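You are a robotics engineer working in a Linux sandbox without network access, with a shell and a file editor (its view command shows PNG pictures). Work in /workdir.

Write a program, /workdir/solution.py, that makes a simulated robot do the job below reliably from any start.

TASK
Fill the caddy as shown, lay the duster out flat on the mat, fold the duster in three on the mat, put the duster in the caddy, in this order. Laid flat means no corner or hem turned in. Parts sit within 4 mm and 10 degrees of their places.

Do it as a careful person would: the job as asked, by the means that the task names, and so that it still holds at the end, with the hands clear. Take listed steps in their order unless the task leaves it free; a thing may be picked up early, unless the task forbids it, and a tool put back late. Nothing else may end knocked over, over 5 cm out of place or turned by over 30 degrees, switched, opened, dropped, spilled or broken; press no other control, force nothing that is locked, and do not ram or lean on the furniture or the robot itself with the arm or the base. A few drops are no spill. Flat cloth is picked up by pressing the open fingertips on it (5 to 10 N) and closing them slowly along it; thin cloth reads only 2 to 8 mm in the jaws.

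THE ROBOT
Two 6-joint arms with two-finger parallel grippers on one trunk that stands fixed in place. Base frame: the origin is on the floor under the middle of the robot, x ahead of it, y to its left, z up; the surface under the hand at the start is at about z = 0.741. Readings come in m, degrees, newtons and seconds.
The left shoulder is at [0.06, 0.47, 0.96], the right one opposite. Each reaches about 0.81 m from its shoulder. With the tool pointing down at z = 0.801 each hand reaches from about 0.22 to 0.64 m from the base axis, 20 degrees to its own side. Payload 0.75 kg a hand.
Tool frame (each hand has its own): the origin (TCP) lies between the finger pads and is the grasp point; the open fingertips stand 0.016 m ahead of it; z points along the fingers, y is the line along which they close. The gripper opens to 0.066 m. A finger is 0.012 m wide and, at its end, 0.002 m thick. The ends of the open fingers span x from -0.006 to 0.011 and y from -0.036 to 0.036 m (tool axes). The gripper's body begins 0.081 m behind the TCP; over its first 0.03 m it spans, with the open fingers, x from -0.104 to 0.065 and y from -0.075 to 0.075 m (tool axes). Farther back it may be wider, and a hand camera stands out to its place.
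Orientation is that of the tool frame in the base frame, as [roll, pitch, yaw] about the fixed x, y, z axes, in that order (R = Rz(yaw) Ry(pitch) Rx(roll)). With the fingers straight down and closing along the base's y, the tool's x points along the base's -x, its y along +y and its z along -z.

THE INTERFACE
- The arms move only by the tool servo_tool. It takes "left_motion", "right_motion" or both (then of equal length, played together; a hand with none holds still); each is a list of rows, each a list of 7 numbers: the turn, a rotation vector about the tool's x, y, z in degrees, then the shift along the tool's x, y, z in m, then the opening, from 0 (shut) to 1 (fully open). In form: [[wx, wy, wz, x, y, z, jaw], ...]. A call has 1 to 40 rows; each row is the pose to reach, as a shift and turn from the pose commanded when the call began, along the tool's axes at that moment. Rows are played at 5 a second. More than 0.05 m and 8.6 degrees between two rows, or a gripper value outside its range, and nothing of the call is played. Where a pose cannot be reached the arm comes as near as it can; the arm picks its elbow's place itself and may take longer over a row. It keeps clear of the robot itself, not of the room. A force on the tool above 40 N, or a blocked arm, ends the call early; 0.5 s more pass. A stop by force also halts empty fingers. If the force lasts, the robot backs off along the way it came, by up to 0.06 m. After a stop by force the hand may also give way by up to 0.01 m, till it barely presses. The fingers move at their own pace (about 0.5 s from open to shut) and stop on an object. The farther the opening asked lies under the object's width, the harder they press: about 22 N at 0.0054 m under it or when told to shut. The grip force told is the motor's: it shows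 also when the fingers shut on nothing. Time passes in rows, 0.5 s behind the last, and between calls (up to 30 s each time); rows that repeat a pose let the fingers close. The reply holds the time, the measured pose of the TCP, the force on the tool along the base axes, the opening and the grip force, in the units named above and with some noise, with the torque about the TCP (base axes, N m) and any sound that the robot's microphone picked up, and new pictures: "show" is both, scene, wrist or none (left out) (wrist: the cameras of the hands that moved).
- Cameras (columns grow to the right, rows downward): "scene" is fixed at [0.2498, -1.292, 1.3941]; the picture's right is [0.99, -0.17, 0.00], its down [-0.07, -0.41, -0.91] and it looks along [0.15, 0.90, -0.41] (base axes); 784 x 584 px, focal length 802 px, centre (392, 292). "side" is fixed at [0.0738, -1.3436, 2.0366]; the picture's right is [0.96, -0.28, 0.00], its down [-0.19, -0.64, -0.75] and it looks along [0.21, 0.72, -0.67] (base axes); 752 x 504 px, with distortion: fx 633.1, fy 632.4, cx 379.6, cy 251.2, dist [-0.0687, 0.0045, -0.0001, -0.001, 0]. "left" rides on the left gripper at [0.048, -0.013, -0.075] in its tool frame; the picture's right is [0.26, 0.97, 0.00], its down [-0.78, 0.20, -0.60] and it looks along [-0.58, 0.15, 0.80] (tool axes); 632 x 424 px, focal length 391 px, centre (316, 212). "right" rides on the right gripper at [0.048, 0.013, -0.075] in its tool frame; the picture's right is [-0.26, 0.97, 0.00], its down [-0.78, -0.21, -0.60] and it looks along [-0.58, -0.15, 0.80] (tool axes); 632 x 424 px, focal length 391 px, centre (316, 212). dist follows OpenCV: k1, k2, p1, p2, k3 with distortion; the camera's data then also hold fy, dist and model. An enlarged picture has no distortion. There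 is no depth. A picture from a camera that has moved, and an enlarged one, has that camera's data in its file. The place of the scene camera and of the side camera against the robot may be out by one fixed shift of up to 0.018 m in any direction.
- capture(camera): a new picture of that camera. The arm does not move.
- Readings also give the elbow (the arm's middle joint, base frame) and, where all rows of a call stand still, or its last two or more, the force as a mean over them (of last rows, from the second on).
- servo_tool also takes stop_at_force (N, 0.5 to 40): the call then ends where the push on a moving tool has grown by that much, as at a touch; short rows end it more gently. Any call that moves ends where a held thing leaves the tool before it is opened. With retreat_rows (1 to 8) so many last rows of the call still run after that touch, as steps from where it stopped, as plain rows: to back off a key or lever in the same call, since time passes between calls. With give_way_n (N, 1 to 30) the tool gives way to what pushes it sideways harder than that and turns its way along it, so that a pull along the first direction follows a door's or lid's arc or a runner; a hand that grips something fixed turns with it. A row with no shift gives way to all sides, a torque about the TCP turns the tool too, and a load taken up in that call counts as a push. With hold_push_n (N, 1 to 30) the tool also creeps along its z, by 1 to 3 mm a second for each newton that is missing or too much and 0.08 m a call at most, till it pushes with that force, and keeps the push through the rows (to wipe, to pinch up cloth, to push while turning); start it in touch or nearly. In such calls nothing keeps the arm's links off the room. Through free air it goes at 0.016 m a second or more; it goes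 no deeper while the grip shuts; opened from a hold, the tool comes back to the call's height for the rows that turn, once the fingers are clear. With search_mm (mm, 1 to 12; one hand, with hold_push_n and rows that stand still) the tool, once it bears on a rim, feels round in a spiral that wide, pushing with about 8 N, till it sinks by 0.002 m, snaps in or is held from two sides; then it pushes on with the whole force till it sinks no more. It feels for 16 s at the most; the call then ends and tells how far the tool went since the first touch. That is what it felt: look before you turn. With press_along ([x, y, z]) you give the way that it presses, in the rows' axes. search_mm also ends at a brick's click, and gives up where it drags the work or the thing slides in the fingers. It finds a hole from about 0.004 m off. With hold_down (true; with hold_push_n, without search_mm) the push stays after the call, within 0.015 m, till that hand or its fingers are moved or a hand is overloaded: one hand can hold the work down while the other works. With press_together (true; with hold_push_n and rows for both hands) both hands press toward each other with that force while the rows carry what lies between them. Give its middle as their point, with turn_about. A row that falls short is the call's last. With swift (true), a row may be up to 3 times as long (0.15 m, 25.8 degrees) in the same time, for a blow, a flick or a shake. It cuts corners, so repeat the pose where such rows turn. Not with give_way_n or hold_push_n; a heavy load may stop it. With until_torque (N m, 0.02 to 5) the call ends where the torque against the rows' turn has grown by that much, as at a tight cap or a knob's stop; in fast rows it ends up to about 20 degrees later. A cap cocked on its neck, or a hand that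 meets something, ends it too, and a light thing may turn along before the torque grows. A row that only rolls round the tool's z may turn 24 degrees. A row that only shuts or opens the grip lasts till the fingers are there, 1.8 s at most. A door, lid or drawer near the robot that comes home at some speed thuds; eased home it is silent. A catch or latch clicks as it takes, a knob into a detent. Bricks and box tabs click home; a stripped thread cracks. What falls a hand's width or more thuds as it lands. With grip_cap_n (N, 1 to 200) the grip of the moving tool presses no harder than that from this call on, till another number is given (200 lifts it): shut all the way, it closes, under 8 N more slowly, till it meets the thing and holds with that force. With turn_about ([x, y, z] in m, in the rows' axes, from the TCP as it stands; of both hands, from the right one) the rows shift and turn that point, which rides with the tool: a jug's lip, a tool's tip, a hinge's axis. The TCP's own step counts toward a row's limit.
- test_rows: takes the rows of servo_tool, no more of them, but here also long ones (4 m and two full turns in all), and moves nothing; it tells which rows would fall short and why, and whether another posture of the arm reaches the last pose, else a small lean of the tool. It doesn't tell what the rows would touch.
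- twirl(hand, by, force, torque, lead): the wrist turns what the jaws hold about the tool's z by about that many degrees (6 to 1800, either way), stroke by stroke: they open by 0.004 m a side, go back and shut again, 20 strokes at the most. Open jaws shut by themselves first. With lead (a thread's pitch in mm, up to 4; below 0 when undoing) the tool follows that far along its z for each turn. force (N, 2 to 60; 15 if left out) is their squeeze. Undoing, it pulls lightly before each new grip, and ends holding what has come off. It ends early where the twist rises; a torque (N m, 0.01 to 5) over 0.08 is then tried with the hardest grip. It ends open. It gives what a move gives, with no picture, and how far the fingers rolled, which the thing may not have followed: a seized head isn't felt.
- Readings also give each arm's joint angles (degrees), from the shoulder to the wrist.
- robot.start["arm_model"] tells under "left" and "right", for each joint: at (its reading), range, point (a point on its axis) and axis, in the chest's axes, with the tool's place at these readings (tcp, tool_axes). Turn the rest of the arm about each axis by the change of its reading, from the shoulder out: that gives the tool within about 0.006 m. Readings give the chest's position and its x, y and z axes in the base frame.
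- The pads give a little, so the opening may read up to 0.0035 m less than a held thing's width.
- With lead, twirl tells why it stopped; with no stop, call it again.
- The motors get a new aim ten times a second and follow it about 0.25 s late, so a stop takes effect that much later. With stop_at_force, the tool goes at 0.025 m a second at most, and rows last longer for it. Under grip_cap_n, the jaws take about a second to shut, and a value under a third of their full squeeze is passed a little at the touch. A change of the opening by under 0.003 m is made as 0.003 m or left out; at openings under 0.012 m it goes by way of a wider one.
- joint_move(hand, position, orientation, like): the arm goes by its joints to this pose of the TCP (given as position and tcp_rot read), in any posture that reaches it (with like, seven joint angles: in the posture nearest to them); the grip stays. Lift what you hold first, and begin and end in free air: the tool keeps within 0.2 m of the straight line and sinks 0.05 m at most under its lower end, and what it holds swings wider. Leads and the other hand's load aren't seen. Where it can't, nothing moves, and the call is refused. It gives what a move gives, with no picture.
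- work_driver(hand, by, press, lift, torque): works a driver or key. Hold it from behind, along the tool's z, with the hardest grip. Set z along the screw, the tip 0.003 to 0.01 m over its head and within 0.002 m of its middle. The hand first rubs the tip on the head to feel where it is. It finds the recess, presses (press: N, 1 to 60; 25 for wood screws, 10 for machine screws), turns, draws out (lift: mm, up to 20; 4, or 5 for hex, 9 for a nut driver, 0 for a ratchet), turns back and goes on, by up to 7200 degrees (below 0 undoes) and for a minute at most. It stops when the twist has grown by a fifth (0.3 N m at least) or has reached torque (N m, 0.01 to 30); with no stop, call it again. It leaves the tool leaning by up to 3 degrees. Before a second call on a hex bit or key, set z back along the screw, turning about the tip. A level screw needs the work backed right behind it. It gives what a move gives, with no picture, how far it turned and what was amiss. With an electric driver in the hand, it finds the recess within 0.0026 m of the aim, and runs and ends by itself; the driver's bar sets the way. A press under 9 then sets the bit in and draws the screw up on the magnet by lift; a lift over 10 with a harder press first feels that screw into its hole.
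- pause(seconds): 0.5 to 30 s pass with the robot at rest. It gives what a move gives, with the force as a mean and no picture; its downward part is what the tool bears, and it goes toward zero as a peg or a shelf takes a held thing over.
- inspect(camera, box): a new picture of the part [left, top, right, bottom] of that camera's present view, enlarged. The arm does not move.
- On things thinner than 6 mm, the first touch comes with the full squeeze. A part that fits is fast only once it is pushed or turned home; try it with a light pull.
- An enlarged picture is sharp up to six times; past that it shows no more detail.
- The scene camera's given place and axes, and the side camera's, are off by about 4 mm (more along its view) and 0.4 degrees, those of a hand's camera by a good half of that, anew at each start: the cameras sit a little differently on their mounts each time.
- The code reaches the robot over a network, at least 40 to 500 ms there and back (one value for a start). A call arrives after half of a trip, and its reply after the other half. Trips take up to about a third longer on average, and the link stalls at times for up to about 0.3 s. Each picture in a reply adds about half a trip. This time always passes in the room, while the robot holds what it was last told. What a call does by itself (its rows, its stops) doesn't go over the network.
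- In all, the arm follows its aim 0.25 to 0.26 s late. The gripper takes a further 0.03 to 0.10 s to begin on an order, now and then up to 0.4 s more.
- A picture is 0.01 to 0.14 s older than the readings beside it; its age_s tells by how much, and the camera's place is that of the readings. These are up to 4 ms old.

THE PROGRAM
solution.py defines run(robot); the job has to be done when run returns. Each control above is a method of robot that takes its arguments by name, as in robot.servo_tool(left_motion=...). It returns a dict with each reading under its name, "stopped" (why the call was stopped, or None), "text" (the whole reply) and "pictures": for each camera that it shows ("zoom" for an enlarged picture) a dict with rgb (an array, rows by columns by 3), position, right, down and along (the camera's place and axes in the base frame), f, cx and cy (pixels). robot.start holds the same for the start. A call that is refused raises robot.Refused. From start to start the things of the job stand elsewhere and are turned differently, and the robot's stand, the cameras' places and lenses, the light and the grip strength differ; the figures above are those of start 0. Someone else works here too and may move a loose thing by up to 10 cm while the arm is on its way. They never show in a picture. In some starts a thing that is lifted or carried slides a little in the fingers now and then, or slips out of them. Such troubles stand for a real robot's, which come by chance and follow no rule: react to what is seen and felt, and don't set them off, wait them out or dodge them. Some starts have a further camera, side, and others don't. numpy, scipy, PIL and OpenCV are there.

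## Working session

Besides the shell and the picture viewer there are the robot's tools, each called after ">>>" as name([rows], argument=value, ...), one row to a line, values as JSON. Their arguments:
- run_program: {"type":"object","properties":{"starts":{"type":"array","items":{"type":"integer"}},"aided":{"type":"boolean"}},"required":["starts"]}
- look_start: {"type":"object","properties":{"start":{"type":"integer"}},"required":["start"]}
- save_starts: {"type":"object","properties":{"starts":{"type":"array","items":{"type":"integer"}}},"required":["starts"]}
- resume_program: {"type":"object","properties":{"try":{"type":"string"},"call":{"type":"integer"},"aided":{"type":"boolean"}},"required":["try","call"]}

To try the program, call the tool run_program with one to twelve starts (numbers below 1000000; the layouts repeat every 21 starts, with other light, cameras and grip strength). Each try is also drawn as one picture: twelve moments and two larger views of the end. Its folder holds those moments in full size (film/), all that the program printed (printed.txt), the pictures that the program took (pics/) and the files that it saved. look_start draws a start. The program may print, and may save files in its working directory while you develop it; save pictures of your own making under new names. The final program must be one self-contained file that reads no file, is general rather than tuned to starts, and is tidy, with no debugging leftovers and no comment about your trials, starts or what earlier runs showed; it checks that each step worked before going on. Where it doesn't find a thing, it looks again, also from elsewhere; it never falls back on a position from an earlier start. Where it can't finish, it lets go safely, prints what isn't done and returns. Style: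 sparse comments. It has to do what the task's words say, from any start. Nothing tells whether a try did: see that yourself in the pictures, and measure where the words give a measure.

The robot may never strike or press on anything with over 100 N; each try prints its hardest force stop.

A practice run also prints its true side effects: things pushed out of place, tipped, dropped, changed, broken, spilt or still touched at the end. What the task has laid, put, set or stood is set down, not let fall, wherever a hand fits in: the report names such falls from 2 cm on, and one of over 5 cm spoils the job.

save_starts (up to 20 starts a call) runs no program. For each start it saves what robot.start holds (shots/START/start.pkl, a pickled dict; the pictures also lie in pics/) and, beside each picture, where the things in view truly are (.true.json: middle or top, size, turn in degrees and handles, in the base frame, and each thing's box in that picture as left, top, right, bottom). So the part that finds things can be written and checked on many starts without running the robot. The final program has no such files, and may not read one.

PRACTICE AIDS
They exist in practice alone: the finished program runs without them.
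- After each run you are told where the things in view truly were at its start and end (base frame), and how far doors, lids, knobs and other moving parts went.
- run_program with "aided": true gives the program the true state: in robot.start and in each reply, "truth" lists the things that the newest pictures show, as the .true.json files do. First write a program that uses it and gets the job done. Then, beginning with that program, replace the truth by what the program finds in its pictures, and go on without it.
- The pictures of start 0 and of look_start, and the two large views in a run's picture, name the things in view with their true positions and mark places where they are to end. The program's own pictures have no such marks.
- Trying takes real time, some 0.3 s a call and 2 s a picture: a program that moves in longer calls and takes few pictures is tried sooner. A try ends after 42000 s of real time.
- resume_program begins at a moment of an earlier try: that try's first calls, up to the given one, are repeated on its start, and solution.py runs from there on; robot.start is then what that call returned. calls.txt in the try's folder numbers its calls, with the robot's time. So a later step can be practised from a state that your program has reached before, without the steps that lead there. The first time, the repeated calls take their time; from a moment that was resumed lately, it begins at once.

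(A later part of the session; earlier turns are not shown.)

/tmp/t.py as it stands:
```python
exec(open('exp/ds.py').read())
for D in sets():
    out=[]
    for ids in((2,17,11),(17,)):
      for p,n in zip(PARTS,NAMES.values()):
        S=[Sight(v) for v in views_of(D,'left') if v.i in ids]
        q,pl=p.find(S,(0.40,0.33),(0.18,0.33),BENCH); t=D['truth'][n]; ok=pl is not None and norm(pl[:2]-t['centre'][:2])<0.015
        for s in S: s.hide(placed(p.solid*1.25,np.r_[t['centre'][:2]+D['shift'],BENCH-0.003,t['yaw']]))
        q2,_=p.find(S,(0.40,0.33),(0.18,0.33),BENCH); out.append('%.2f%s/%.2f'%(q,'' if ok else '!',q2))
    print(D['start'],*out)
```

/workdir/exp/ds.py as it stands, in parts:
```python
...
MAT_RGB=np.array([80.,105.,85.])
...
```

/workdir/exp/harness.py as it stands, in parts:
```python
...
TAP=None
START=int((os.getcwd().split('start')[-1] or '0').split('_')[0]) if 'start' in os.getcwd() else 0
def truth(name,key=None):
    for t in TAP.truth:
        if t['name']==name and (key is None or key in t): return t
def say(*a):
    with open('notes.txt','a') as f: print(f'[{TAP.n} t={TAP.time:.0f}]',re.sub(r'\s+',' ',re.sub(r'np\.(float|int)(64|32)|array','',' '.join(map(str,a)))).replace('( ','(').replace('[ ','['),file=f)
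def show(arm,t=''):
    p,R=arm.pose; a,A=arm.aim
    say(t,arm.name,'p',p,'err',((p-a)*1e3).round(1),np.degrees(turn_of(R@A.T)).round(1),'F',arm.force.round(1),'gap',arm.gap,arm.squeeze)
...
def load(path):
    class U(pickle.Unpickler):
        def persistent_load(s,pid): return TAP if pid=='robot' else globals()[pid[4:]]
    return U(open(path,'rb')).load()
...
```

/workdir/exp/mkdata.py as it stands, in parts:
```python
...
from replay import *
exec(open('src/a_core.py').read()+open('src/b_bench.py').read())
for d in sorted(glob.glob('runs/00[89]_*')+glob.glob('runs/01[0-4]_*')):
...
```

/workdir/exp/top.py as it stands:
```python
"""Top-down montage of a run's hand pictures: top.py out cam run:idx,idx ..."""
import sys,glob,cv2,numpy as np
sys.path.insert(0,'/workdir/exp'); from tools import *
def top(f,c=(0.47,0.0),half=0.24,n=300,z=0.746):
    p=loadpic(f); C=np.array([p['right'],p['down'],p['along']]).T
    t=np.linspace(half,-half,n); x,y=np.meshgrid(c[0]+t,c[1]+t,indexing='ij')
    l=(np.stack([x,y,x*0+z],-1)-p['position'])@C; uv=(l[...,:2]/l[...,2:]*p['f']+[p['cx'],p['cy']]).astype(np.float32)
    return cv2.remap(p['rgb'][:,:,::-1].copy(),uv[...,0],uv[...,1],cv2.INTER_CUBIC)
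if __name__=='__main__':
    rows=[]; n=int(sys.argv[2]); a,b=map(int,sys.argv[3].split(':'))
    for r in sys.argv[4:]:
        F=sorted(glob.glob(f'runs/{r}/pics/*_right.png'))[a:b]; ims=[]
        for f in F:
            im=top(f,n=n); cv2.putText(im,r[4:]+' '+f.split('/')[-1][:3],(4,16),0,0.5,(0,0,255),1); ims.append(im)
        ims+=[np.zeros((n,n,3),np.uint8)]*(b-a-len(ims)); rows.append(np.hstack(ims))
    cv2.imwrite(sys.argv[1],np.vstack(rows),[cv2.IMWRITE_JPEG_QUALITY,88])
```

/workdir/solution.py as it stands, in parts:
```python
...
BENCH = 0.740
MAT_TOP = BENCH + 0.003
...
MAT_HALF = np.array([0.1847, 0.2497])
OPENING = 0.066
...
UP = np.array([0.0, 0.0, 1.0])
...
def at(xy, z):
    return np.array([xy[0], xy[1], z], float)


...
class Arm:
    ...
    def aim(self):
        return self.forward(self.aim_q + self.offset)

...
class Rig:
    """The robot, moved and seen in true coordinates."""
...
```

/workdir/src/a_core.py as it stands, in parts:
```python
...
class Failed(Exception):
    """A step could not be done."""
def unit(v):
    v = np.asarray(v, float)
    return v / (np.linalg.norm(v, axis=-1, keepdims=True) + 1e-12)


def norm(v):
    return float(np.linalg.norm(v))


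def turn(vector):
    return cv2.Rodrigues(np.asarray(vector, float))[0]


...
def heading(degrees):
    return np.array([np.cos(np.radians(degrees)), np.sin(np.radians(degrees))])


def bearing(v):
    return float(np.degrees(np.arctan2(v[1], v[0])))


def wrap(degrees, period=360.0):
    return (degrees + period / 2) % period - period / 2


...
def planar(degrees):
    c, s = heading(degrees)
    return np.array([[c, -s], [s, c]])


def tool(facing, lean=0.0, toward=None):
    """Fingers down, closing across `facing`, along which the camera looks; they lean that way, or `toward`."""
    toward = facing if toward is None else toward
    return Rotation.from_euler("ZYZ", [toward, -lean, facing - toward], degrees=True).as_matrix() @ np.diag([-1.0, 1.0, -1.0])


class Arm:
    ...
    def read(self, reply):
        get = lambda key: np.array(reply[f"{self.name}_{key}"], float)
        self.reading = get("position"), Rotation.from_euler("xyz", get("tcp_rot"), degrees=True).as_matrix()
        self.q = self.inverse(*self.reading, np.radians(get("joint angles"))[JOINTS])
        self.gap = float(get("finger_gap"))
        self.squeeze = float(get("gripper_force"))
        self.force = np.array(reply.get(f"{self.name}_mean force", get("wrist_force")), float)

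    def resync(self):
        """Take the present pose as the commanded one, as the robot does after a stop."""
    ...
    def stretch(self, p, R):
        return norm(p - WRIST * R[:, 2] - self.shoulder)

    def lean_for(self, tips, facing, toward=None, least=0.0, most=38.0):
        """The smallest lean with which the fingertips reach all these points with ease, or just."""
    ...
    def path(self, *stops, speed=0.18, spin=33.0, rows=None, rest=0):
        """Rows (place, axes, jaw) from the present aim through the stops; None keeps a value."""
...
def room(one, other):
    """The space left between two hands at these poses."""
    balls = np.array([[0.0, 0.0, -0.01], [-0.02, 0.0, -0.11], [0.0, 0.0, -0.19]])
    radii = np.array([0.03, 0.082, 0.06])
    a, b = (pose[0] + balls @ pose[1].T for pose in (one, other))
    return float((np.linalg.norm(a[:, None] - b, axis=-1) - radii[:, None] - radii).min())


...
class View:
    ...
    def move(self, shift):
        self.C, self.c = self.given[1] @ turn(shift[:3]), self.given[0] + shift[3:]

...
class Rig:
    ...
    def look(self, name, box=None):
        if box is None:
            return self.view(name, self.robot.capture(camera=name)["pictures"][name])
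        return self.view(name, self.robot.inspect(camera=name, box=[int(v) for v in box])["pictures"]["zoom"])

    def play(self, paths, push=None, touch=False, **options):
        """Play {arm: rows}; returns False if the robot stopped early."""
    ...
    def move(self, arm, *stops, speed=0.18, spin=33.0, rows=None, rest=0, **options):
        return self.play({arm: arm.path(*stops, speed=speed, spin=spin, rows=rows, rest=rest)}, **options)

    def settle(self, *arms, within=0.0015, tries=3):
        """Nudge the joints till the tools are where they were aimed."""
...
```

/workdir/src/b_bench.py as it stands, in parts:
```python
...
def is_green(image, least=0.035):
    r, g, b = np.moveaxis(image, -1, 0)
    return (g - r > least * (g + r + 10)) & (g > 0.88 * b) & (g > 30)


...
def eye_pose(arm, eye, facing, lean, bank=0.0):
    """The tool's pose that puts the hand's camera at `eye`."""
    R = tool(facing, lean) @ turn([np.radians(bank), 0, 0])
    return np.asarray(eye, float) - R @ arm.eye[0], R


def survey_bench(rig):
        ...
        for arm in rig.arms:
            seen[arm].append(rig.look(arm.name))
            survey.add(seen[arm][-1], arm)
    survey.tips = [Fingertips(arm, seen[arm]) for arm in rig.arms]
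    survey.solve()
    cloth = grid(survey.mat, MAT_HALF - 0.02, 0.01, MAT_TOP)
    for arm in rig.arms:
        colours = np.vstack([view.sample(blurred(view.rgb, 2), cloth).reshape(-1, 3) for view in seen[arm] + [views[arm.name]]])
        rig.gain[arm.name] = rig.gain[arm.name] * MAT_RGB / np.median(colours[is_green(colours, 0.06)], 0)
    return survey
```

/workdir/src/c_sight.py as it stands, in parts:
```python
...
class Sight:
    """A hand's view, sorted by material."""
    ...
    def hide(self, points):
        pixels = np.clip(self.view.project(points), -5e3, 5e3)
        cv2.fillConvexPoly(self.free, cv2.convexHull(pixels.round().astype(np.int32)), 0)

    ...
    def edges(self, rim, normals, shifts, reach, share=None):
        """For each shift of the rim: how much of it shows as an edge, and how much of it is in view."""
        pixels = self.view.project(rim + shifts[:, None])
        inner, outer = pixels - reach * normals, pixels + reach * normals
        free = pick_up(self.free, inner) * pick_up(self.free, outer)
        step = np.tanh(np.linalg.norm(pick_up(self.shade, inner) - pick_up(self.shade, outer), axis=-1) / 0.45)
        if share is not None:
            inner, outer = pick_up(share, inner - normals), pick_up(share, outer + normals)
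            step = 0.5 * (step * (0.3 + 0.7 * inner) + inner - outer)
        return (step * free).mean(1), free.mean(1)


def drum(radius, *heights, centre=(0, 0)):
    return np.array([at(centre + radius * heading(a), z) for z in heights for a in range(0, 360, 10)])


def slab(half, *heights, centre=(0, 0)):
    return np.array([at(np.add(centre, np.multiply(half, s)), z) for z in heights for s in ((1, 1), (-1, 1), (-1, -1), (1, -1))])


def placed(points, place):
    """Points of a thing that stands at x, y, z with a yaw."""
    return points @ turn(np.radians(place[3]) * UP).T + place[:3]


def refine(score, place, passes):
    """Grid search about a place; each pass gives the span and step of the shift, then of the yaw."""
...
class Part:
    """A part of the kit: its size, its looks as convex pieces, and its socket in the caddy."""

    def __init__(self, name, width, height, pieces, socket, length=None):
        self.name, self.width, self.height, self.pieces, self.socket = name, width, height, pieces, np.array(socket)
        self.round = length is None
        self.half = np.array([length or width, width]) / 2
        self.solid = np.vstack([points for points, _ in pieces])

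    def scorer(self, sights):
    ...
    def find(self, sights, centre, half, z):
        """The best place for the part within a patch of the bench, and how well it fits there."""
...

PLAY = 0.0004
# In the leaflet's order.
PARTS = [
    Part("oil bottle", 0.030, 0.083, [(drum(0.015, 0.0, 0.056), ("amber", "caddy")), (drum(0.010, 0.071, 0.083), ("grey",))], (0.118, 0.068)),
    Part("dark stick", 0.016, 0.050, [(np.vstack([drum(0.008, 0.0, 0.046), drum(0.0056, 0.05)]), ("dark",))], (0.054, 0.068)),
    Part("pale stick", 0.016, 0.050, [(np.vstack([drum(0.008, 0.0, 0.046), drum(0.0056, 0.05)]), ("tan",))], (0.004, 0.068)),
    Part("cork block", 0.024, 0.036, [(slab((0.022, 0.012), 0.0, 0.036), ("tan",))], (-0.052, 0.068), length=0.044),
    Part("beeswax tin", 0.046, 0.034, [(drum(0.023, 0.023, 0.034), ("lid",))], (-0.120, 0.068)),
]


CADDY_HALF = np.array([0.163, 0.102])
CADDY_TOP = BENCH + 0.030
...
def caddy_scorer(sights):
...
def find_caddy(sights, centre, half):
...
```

```bash
cd /workdir; python3 - <<'E'
s=open('src/c_sight.py').read()
s=s.replace("+ inner - outer)","+ inner - 1.6 * outer)")
s=s.replace("    def __init__(self, name, width, height, pieces, socket, length=None):\n        self.name, self.width, self.height, self.pieces, self.socket = name, width, height, pieces, np.array(socket)\n",
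"    def __init__(self, name, width, height, grip, socket, pieces, length=None):\n        self.name, self.width, self.height, self.grip = name, width, height, grip\n        self.socket, self.pieces = np.array(socket), pieces\n")
a=s.index('PARTS = ['); b=s.index('CADDY_HALF =')
s=s[:a]+'''PARTS = [
    Part("oil bottle", 0.030, 0.083, 0.042, (0.118, 0.068),
         [(drum(0.015, 0.0, 0.056), ("amber", "caddy")), (drum(0.010, 0.071, 0.083), ("grey",))]),
    Part("dark stick", 0.016, 0.050, 0.036, (0.054, 0.068), [(STICK, ("dark",))]),
    Part("pale stick", 0.016, 0.050, 0.036, (0.004, 0.068), [(STICK, ("tan",))]),
    Part("cork block", 0.024, 0.036, 0.032, (-0.052, 0.068), [(slab((0.022, 0.012), 0.0, 0.036), ("tan",))], length=0.044),
    Part("beeswax tin", 0.046, 0.034, 0.031, (-0.120, 0.068), [(drum(0.023, 0.023, 0.034), ("lid",))]),
]
'''+s[b:]
s=s.replace("PLAY = 0.0004\n","PLAY = 0.0004\nSTICK = np.vstack([drum(0.008, 0.0, 0.046), drum(0.0056, 0.05)])\n")
open('src/c_sight.py','w').write(s)
s=open('src/b_bench.py').read()
a=s.index('        rig.gain[arm.name] = rig.gain[arm.name] *'); 
s=s[:a]+'''        balance = np.float32(MAT_RGB / np.median(colours[is_green(colours, 0.06)], 0))
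        for view in seen[arm]:
            view.rgb, view.gain = view.rgb * balance, view.gain * balance
        rig.gain[arm.name] = seen[arm][0].gain
    return survey.mat, seen


'''
open('src/b_bench.py','w').write(s)
E
cat > src/d_parts.py <<'E'
PAD = np.array([0.0035, 0.0, 0.006])
SOCKET_DEPTH = 0.018
LIKELY = 0.2


class Mishap(Failed):
    """A step went wrong, and is worth another try."""


class Hold:
    """How a hand holds an upright part: the lean of the tool, and the part's foot and yaw from it."""

    def __init__(self, arm, part, lean, twist):
        self.arm, self.part, self.lean, self.twist = arm, part, lean, twist
        self.width = 2 * part.half[0 if twist % 180 else 1]
        self.offset = tool(0, lean) @ PAD - part.grip * UP

    def pose(self, foot, facing):
        return np.asarray(foot)[:3] - turn(np.radians(facing) * UP) @ self.offset, tool(facing, self.lean)

    def frame(self):
        p, R = self.arm.pose
        return p, R @ tool(0, self.lean).T

    def place(self):
        p, axes = self.frame()
        return np.r_[p + axes @ self.offset, bearing(axes[:, 0]) + self.twist]

    def jaw(self, spare):
        return min(1.0, (self.width + 2 * spare) / OPENING)

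    def check(self):
        if abs(self.arm.gap - self.width) > 0.005:
            raise Mishap(f"the {self.part.name} is not in the hand")


class Kit:
    """Brings the parts to their sockets: the left hand stands each on the mat, the right takes it from there."""

    def __init__(self, rig, mat, seen):
        self.rig, self.mat = rig, mat
        self.relay = np.array([max(mat[0] - MAT_HALF[0] + 0.04, 0.33), 0.0])
        self.places, self.caddy = {}, None
        sights = [Sight(view) for view in seen[rig.left]]
        for part in PARTS:
            self.note(part, sights, mat[:2] + [-0.04, 0.25], (0.22, 0.36))
        self.note_caddy([Sight(view) for view in seen[rig.right]], mat[:2] + [0, -0.37], (0.12, 0.15))

    def floor(self, xy):
        return MAT_TOP if (np.abs((xy[:2] - self.mat[:2]) @ planar(self.mat[2])) < MAT_HALF).all() else BENCH

    def note(self, part, sights, centre, half):
        fit, place = part.find(sights, centre, half, self.floor(centre))
        if fit > LIKELY:
            place[2] = self.floor(place)
            fit, self.places[part] = refine(part.scorer(sights), place, [(0.002, 0.0003, 0 if part.round else 1.5, 0.5)])
        else:
            self.places.pop(part, None)
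        say('note', part.name, round(fit, 2), self.places.get(part), true_error(part, self.places.get(part), self.mat))  #D
        return part in self.places

    def note_caddy(self, sights, centre, half):
        fit, place = find_caddy(sights, centre, half)
        self.caddy = place if fit > 0.6 else None
        say('caddy', round(fit, 2), place)  #D
        return self.caddy is not None

    def socket(self, part):
        return placed(at(part.socket, 0), self.caddy)

    def gaze_pose(self, arm, target, height, facing=None):
        """The hand's pose for a look down at the target, which then shows above the fingertips."""
        facing = arm.facing(target) - arm.side * 14 if facing is None else facing
        eye = at(target[:2] - 0.15 * height * heading(facing), BENCH + height)
        while True:
            tilt = np.degrees(np.arctan2(norm(target[:2] - eye[:2]), height))
            p, R = eye_pose(arm, eye, facing, tilt - 22)
            if arm.stretch(p, R) < 0.555:
                return p, R
            eye[:2] -= 0.01 * unit(target[:2] - arm.shoulder[:2])

    def park(self, arm):
        return at([0.29, 0.36 * arm.side], 0.96), tool(0), 1.0

    def go(self, arm, *stops, **options):
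        """Move one hand, and the other out of its way."""
        other = self.rig.arms[arm is self.rig.left]
        paths = {arm: arm.path(*stops, **options)}
        if min(room(row, other.aim) for row in paths[arm]) < 0.05:
            self.rig.move(other, self.park(other))
        self.rig.play(paths)

    def gaze(self, arm, target, height=0.36):
        self.go(arm, self.gaze_pose(arm, np.asarray(target), height) + (1.0,), rest=1)
        return Sight(self.rig.look(arm.name))

    def seek(self, part):
        left, right = self.rig.arms
        for arm, dx, dy in ((left, -0.10, 0.38), (left, -0.08, 0.15), (right, -0.08, -0.08), (left, 0.04, 0.3)):
            centre = self.mat[:2] + [dx, dy]
            if self.note(part, [self.gaze(arm, centre)], centre, (0.17, 0.2)):
                return
        raise Failed(f"the {part.name} was not found")

    def clearance(self, hold, place, facing):
        """The space between the opened fingers and the other parts."""
        spaces = [0.02]
        for other, spot in self.places.items():
            if other is not hold.part:
                along, across = np.abs((spot - place)[:2] @ planar(facing))
                rise = max(other.height - hold.part.grip + 0.011, 0)
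                span = hold.jaw(0.007) * OPENING / 2 + 0.003 + 0.42 * rise
                spaces.append(np.hypot(max(along - 0.008 - 0.22 * rise, 0), max(across - span, 0)) - other.half.max())
        return min(spaces)

    def plan(self, arm, part, goal, goal_facing):
        """The best hold and facing with which to take the part to the goal."""
        place, options = self.places[part], []
        radial = arm.facing(place)
        if part.round:
            ways = [(radial + swing, 0) for swing in range(-90, 91, 15)]
        else:
            ways = [(place[3] - twist, twist) for twist in ((0, 90, 180, 270) if arm is self.rig.left else (90, 270))]
        for facing, twist in ways:
            reach = lambda foot: [foot[:3] + (part.grip + rise) * UP for rise in (-0.03, 0.07)]
            leans = [arm.lean_for(reach(place), facing), arm.lean_for(reach(goal), goal_facing)]
            if None not in leans:
                hold = Hold(arm, part, max(leans), twist)
                cost = abs(wrap(facing - radial)) / 90 + hold.lean / 20 - 150 * min(self.clearance(hold, place, facing), 0.012)
                options.append((cost, hold, facing))
        return min(options, key=lambda option: option[0])[1:] if options else None

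    def take(self, arm, part, goal, goal_facing):
        rig, above = self.rig, part.height - part.grip + 0.022
        plan = self.plan(arm, part, goal, goal_facing)
        if plan is None:
            raise Failed(f"the {part.name} is out of reach")
        hold, facing = plan
        place = self.places[part]
        self.go(arm, hold.pose(at(place[:2] - 0.02 * heading(facing), place[2] + 0.085), facing) + (1.0,), rest=1)
        for close in (False, True, True, True):
            if not self.note(part, [Sight(rig.look(arm.name))], place[:2], (0.03, 0.03)):
                raise Mishap(f"the {part.name} is not where it was")
            moved, place = norm((self.places[part] - place)[:2]), self.places[part]
            if not part.round:
                facing += wrap(place[3] - hold.twist - facing, 180)
            if close and moved < 0.004:
                break
            rig.move(arm, hold.pose(place[:3] + above * UP, facing) + (1.0,), speed=0.1)
            rig.settle(arm, within=0.002, tries=1)
        p, R = hold.pose(place, facing)
        rig.move(arm, (p + above * UP, R, hold.jaw(0.007)), (p, R), speed=0.07)
        rig.settle(arm, within=0.0012)
        show(arm, 'grasp')  #D
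        rig.play({arm: arm.path((None, None, hold.jaw(0.001)), (None, None, 0.0), rows=2)}, touch=True)
        show(arm, 'shut')  #D
        hold.check()
        origin, axes = hold.frame()
        hold.offset[[0, 2]] = (axes.T @ (place[:3] - origin))[[0, 2]]
        say('offset', hold.lean, round(facing), hold.offset * 1e3)  #D
        if arm is rig.right: rig.look(arm.name)  #D
        del self.places[part]
        return hold, facing

    def carry(self, hold, *stops, speed=0.15):
        arm = hold.arm
        self.go(arm, *(hold.pose(foot, facing) for foot, facing in stops), speed=speed)
        show(arm, 'carried')  #D
        hold.check()

    def let_go(self, hold, rise=0.075):
        arm = hold.arm
        self.rig.play({arm: arm.path((None, None, hold.jaw(0.006)), rows=1, rest=2)}, touch=True)
        self.rig.move(arm, (arm.aim[0] + 0.02 * UP,), speed=0.05)
        self.rig.move(arm, (arm.aim[0] + (rise - 0.02) * UP,))

    def hand_over(self, part):
        rig, arm = self.rig, self.rig.left
        goal = at(self.relay, MAT_TOP)
        hold, facing = self.take(arm, part, goal, arm.facing(goal))
        start = hold.place()[:3]
        way = np.linspace(start[:2], goal[:2], 30)
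        near = [other.height for other, spot in self.places.items() if np.linalg.norm(way - spot[:2], axis=1).min() < 0.075]
        height = BENCH + 0.015 + max(near + [0.012])
        # The block is left with its length across the right hand's way.
        end = arm.facing(goal) if part.round else arm.facing(goal) + wrap(rig.right.facing(goal) + 90 - hold.twist - arm.facing(goal), 180)
        self.carry(hold, (at(start, height), facing), speed=0.1)
        self.carry(hold, (at(goal, height), end), (goal + 0.008 * UP, end))
        rig.play({arm: arm.path(hold.pose(goal, end), speed=0.03)}, push={arm: 4})
        show(arm, 'down')  #D
        hold.check()
        self.places[part] = np.r_[hold.place()[:2], MAT_TOP, end + hold.twist]
        self.let_go(hold)

    def aim_at_socket(self, hold):
        sight = Sight(self.rig.look("right"))
        sight.hide(placed(hold.part.solid, hold.place()))
        fit, place = refine(caddy_scorer([sight]), self.caddy, [(0.008, 0.001, 1.5, 0.5), (0.001, 0.0002, 0.4, 0.1)])
        say('local caddy', round(fit, 2), (place - self.caddy) * [1e3, 1e3, 1e3, 1], true_error(hold.part, hold.place(), self.mat))  #D
        if fit < 0.55:
            raise Mishap("the caddy is not where it was")
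        self.caddy = place

    def insert(self, part):
        rig, arm = self.rig, self.rig.right
        hold, facing = self.take(arm, part, self.socket(part), self.caddy[3])
        start, height = hold.place()[:3], CADDY_TOP + 0.014
        side = 0.05 * heading(self.caddy[3] + 90)
        self.carry(hold, (at(start, height), facing), speed=0.1)
        self.carry(hold, (at(self.socket(part)[:2] + side, height), self.caddy[3]), (at(self.socket(part), height), self.caddy[3]))
        self.aim_at_socket(hold)
        self.carry(hold, (self.socket(part) + 0.005 * UP, self.caddy[3]), speed=0.04)
        rig.settle(arm, within=0.0006)
        self.aim_at_socket(hold)
        seat(self, hold)  #D
        self.let_go(hold)
        rig.look('right'); say('after', true_error(part, np.r_[self.socket(part), 0], self.mat))  #D

    def fill(self):
        for part in PARTS:
            for attempt in range(5):
                try:
                    if part not in self.places:
                        self.seek(part)
                    if norm(self.places[part][:2] - self.rig.right.shoulder[:2]) > 0.62:
                        self.hand_over(part)
                    self.insert(part)
                    break
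                except Mishap as mishap:
                    print(mishap)
                    say('MISHAP', mishap)  #D
                    for arm in self.rig.arms:
                        self.rig.move(arm, (None, None, 1.0), (at(arm.aim[0], max(arm.aim[0][2], 0.9)),))
            else:
                raise Failed(f"the {part.name} is not in the caddy")


E
cat > exp/parts1.py <<'E'
TRUE_NAMES={'oil bottle':'small oil bottle','dark stick':'dark filler stick','pale stick':'pale filler stick','cork block':'cork rubbing block','beeswax tin':'beeswax tin'}
def true_error(part,place,mat):
    t=truth(TRUE_NAMES[part.name]); m=[x for x in TAP.start.get('truth',[]) if x['name']=='mat']
    if t is None or place is None or not m: return ''
    return 'TRUE',((place[:2]-t['centre'][:2]-mat[:2]+m[0]['top'][:2])*1e3).round(),'z',round((place[2]-t['foot_top_z'][0])*1e3),t['foot_top_z'][0],'tilt',t['tilt'],'' if part.round else round(wrap(place[3]-t['yaw'],180),1)
def seat(kit,hold):
    rig,arm,part=kit.rig,hold.arm,hold.part; s=kit.socket(part); f=kit.caddy[3]
    depth=lambda:round((s[2]-hold.place()[2])*1e3,1)
    def tell(t): say(t,'depth',depth(),'off',((hold.place()-np.r_[s,f+hold.twist])*[1e3,1e3,1e3,1]).round(1),'F',arm.force.round(1),arm.gap)
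    tell('hover')
    rig.play({arm:arm.path(hold.pose(s+0.003*UP,f),rows=1)}); rig.settle(arm,within=0.0005,tries=2); tell('near')
    rig.play({arm:arm.path(hold.pose(s-0.005*UP,f),speed=0.015)},touch=True); tell('direct')
    if depth()<3.2:
        if START%2==0:
            along=(arm.told[1].T@-UP).tolist()
            r=rig.take(rig.robot.servo_tool(right_motion=[[0,0,0,0,0,0,0]]*3,hold_push_n=8,search_mm=4,press_along=along)); arm.resync()
            say(r['text'][:260]); tell('search'); s=at(hold.place(),s[2])
        else:
            for r0,r1 in((0.001,0.002),(0.002,0.003),(0.003,0.0045)):
                rig.play({arm:[hold.pose(s+at(r*heading(45*k),-0.005),f)+(0.0,) for k,r in enumerate(np.linspace(r0,r1,9))]},touch=True); tell('spiral')
                if depth()>3.2: break
    if depth()>3.2:
        s=at(hold.place(),s[2])
        rig.play({arm:arm.path(hold.pose(s-SOCKET_DEPTH*UP,f),speed=0.03)},push={arm:6}); tell('home')
        rig.play({arm:arm.path(hold.pose(s-SOCKET_DEPTH*UP,f),rows=2)},push={arm:11}); tell('home2')
    rig.look('right'); say('in?',true_error(part,hold.place(),kit.mat))
def parts_main(robot):
    rig=Rig(robot); mat,seen=survey_bench(rig); kit=Kit(rig,mat,seen); kit.fill()
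    rig.move(rig.right,kit.gaze_pose(rig.right,kit.caddy[:2]+[0,0.05],0.36)+(1.0,)); rig.look('right')
E
python3 /tmp/t.py | sed 's/0\././g' | cut -d' ' -f1-6 | tr '\n' '|'
```

```text
82 .44/.00 .73/.00 .55/.15 .53/.15 .36/.00|61 .42/.00 .63/.00 .54/.13 .52/.16 .31/.00|6 .50/.04 .61/.00 .65/.20 .53/.18 .35/.00|40 .41/.00 .69/.00 .56/.15 .57/.16 .33/.00|23 .34/.01 .76/.00 .62/.19 .55/.14 .40/.00|22 .42/.04 .61/.00 .61/.17 .51/.18 .30/.00|2 .31/.01 .67/.00 .57/.18 .49/.16 .30/.00|19 .39/.00 .61/.00 .53/.13 .47/.15 .31/.00|15 .48/.07 .75/.69 .66/.52 .61/.51 .50/.00|1 .49/.04 .72/.00 .63/.20 .49/.19 .37/.00|16 .42/.04 .58/.12 .47/.13 .43/.15 .38/.00|42 .47/.06 .58/.00 .30/.13 .30/.12 .40/.00|21 .50/.05 .68/.00 .60/.15 .48/.25 .45/.00|0 .47/.03 .59/.00 .59/.12 .48/.21 .40/.00|4 .46/.05 .60/.00 .63/.14 .56/.21 .40/.00|3 .45/.01 .69/.00 .55/.16 .47/.17 .44/.00|
```

```bash
cd /workdir; sed -i 's/^LIKELY = 0.2$/LIKELY = 0.22/' src/d_parts.py; python3 - <<'E'
import sys,glob; sys.path.insert(0,'exp')
from top import *
ims=[]
for r in('014_start6','014_start1','014_start2','014_start61','013_start19'):
    F=sorted(glob.glob(f'runs/{r}/pics/*_right.png'))[-3:]; row=[]
    log=pickle.load(open(f'runs/{r}/log.pkl','rb')); m=[t for t in log[0][2]['truth'] if t['name']=='mat'][0]['top']
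    for f in F:
        im=top(f,c=(m[0]-0.03,0),half=0.19,n=380); cv2.putText(im,r+' '+f.split('/')[-1][:3],(4,16),0,0.5,(0,0,255),1); row.append(im)
    ims.append(np.vstack(row))
cv2.imwrite('v/a.jpg',np.hstack(ims),[1,90])
E
grep -h "nip\|duster" runs/014_start6/notes.txt | tail -9 | cut -c1-200
```

```text
[46 t=66] laid duster [[0.276, 0.135, 0.753], [0.282, -0.137, 0.754], [0.558, -0.131, 0.749], [0.546, 0.147, 0.746]] 1.0 0.754
[46 t=66] rub duster [[0.276, 0.135, 0.753], [0.282, -0.137, 0.754], [0.558, -0.131, 0.749], [0.546, 0.147, 0.746]] 1.0 0.754
[52 t=75] rub duster [[0.287, 0.119, 0.749], [0.301, -0.151, 0.754], [0.579, -0.146, 0.748], [0.559, 0.133, 0.746]] 0.99 0.754
[61 t=86] smoothed duster [[0.296, 0.112, 0.749], [0.295, -0.159, 0.751], [0.571, -0.137, 0.747], [0.561, 0.133, 0.746]] 0.94 0.751
[68 t=97] nip [(0.0013, 33.0), (0.0, 23.6)] [(0.001, 33.1), (0.0, 23.3)]
[74 t=104] nip [(0.0015, 32.6)] [(0.0015, 33.4)]
[80 t=114] folded duster [[0.306, 0.106, 0.748], [0.329, -0.167, 0.75], [0.39, -0.137, 0.749], [0.406, 0.106, 0.754]] 0.62 0.764
[85 t=125] nip [(0.0015, 21.7), (0.0015, 23.9)] [(0.0015, 21.6), (0.0015, 23.9)]
[91 t=138] folded duster [[0.463, 0.112, 0.75], [0.469, -0.152, 0.748], [0.405, -0.148, 0.757], [0.404, 0.114, 0.753]] 0.37 0.761
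```

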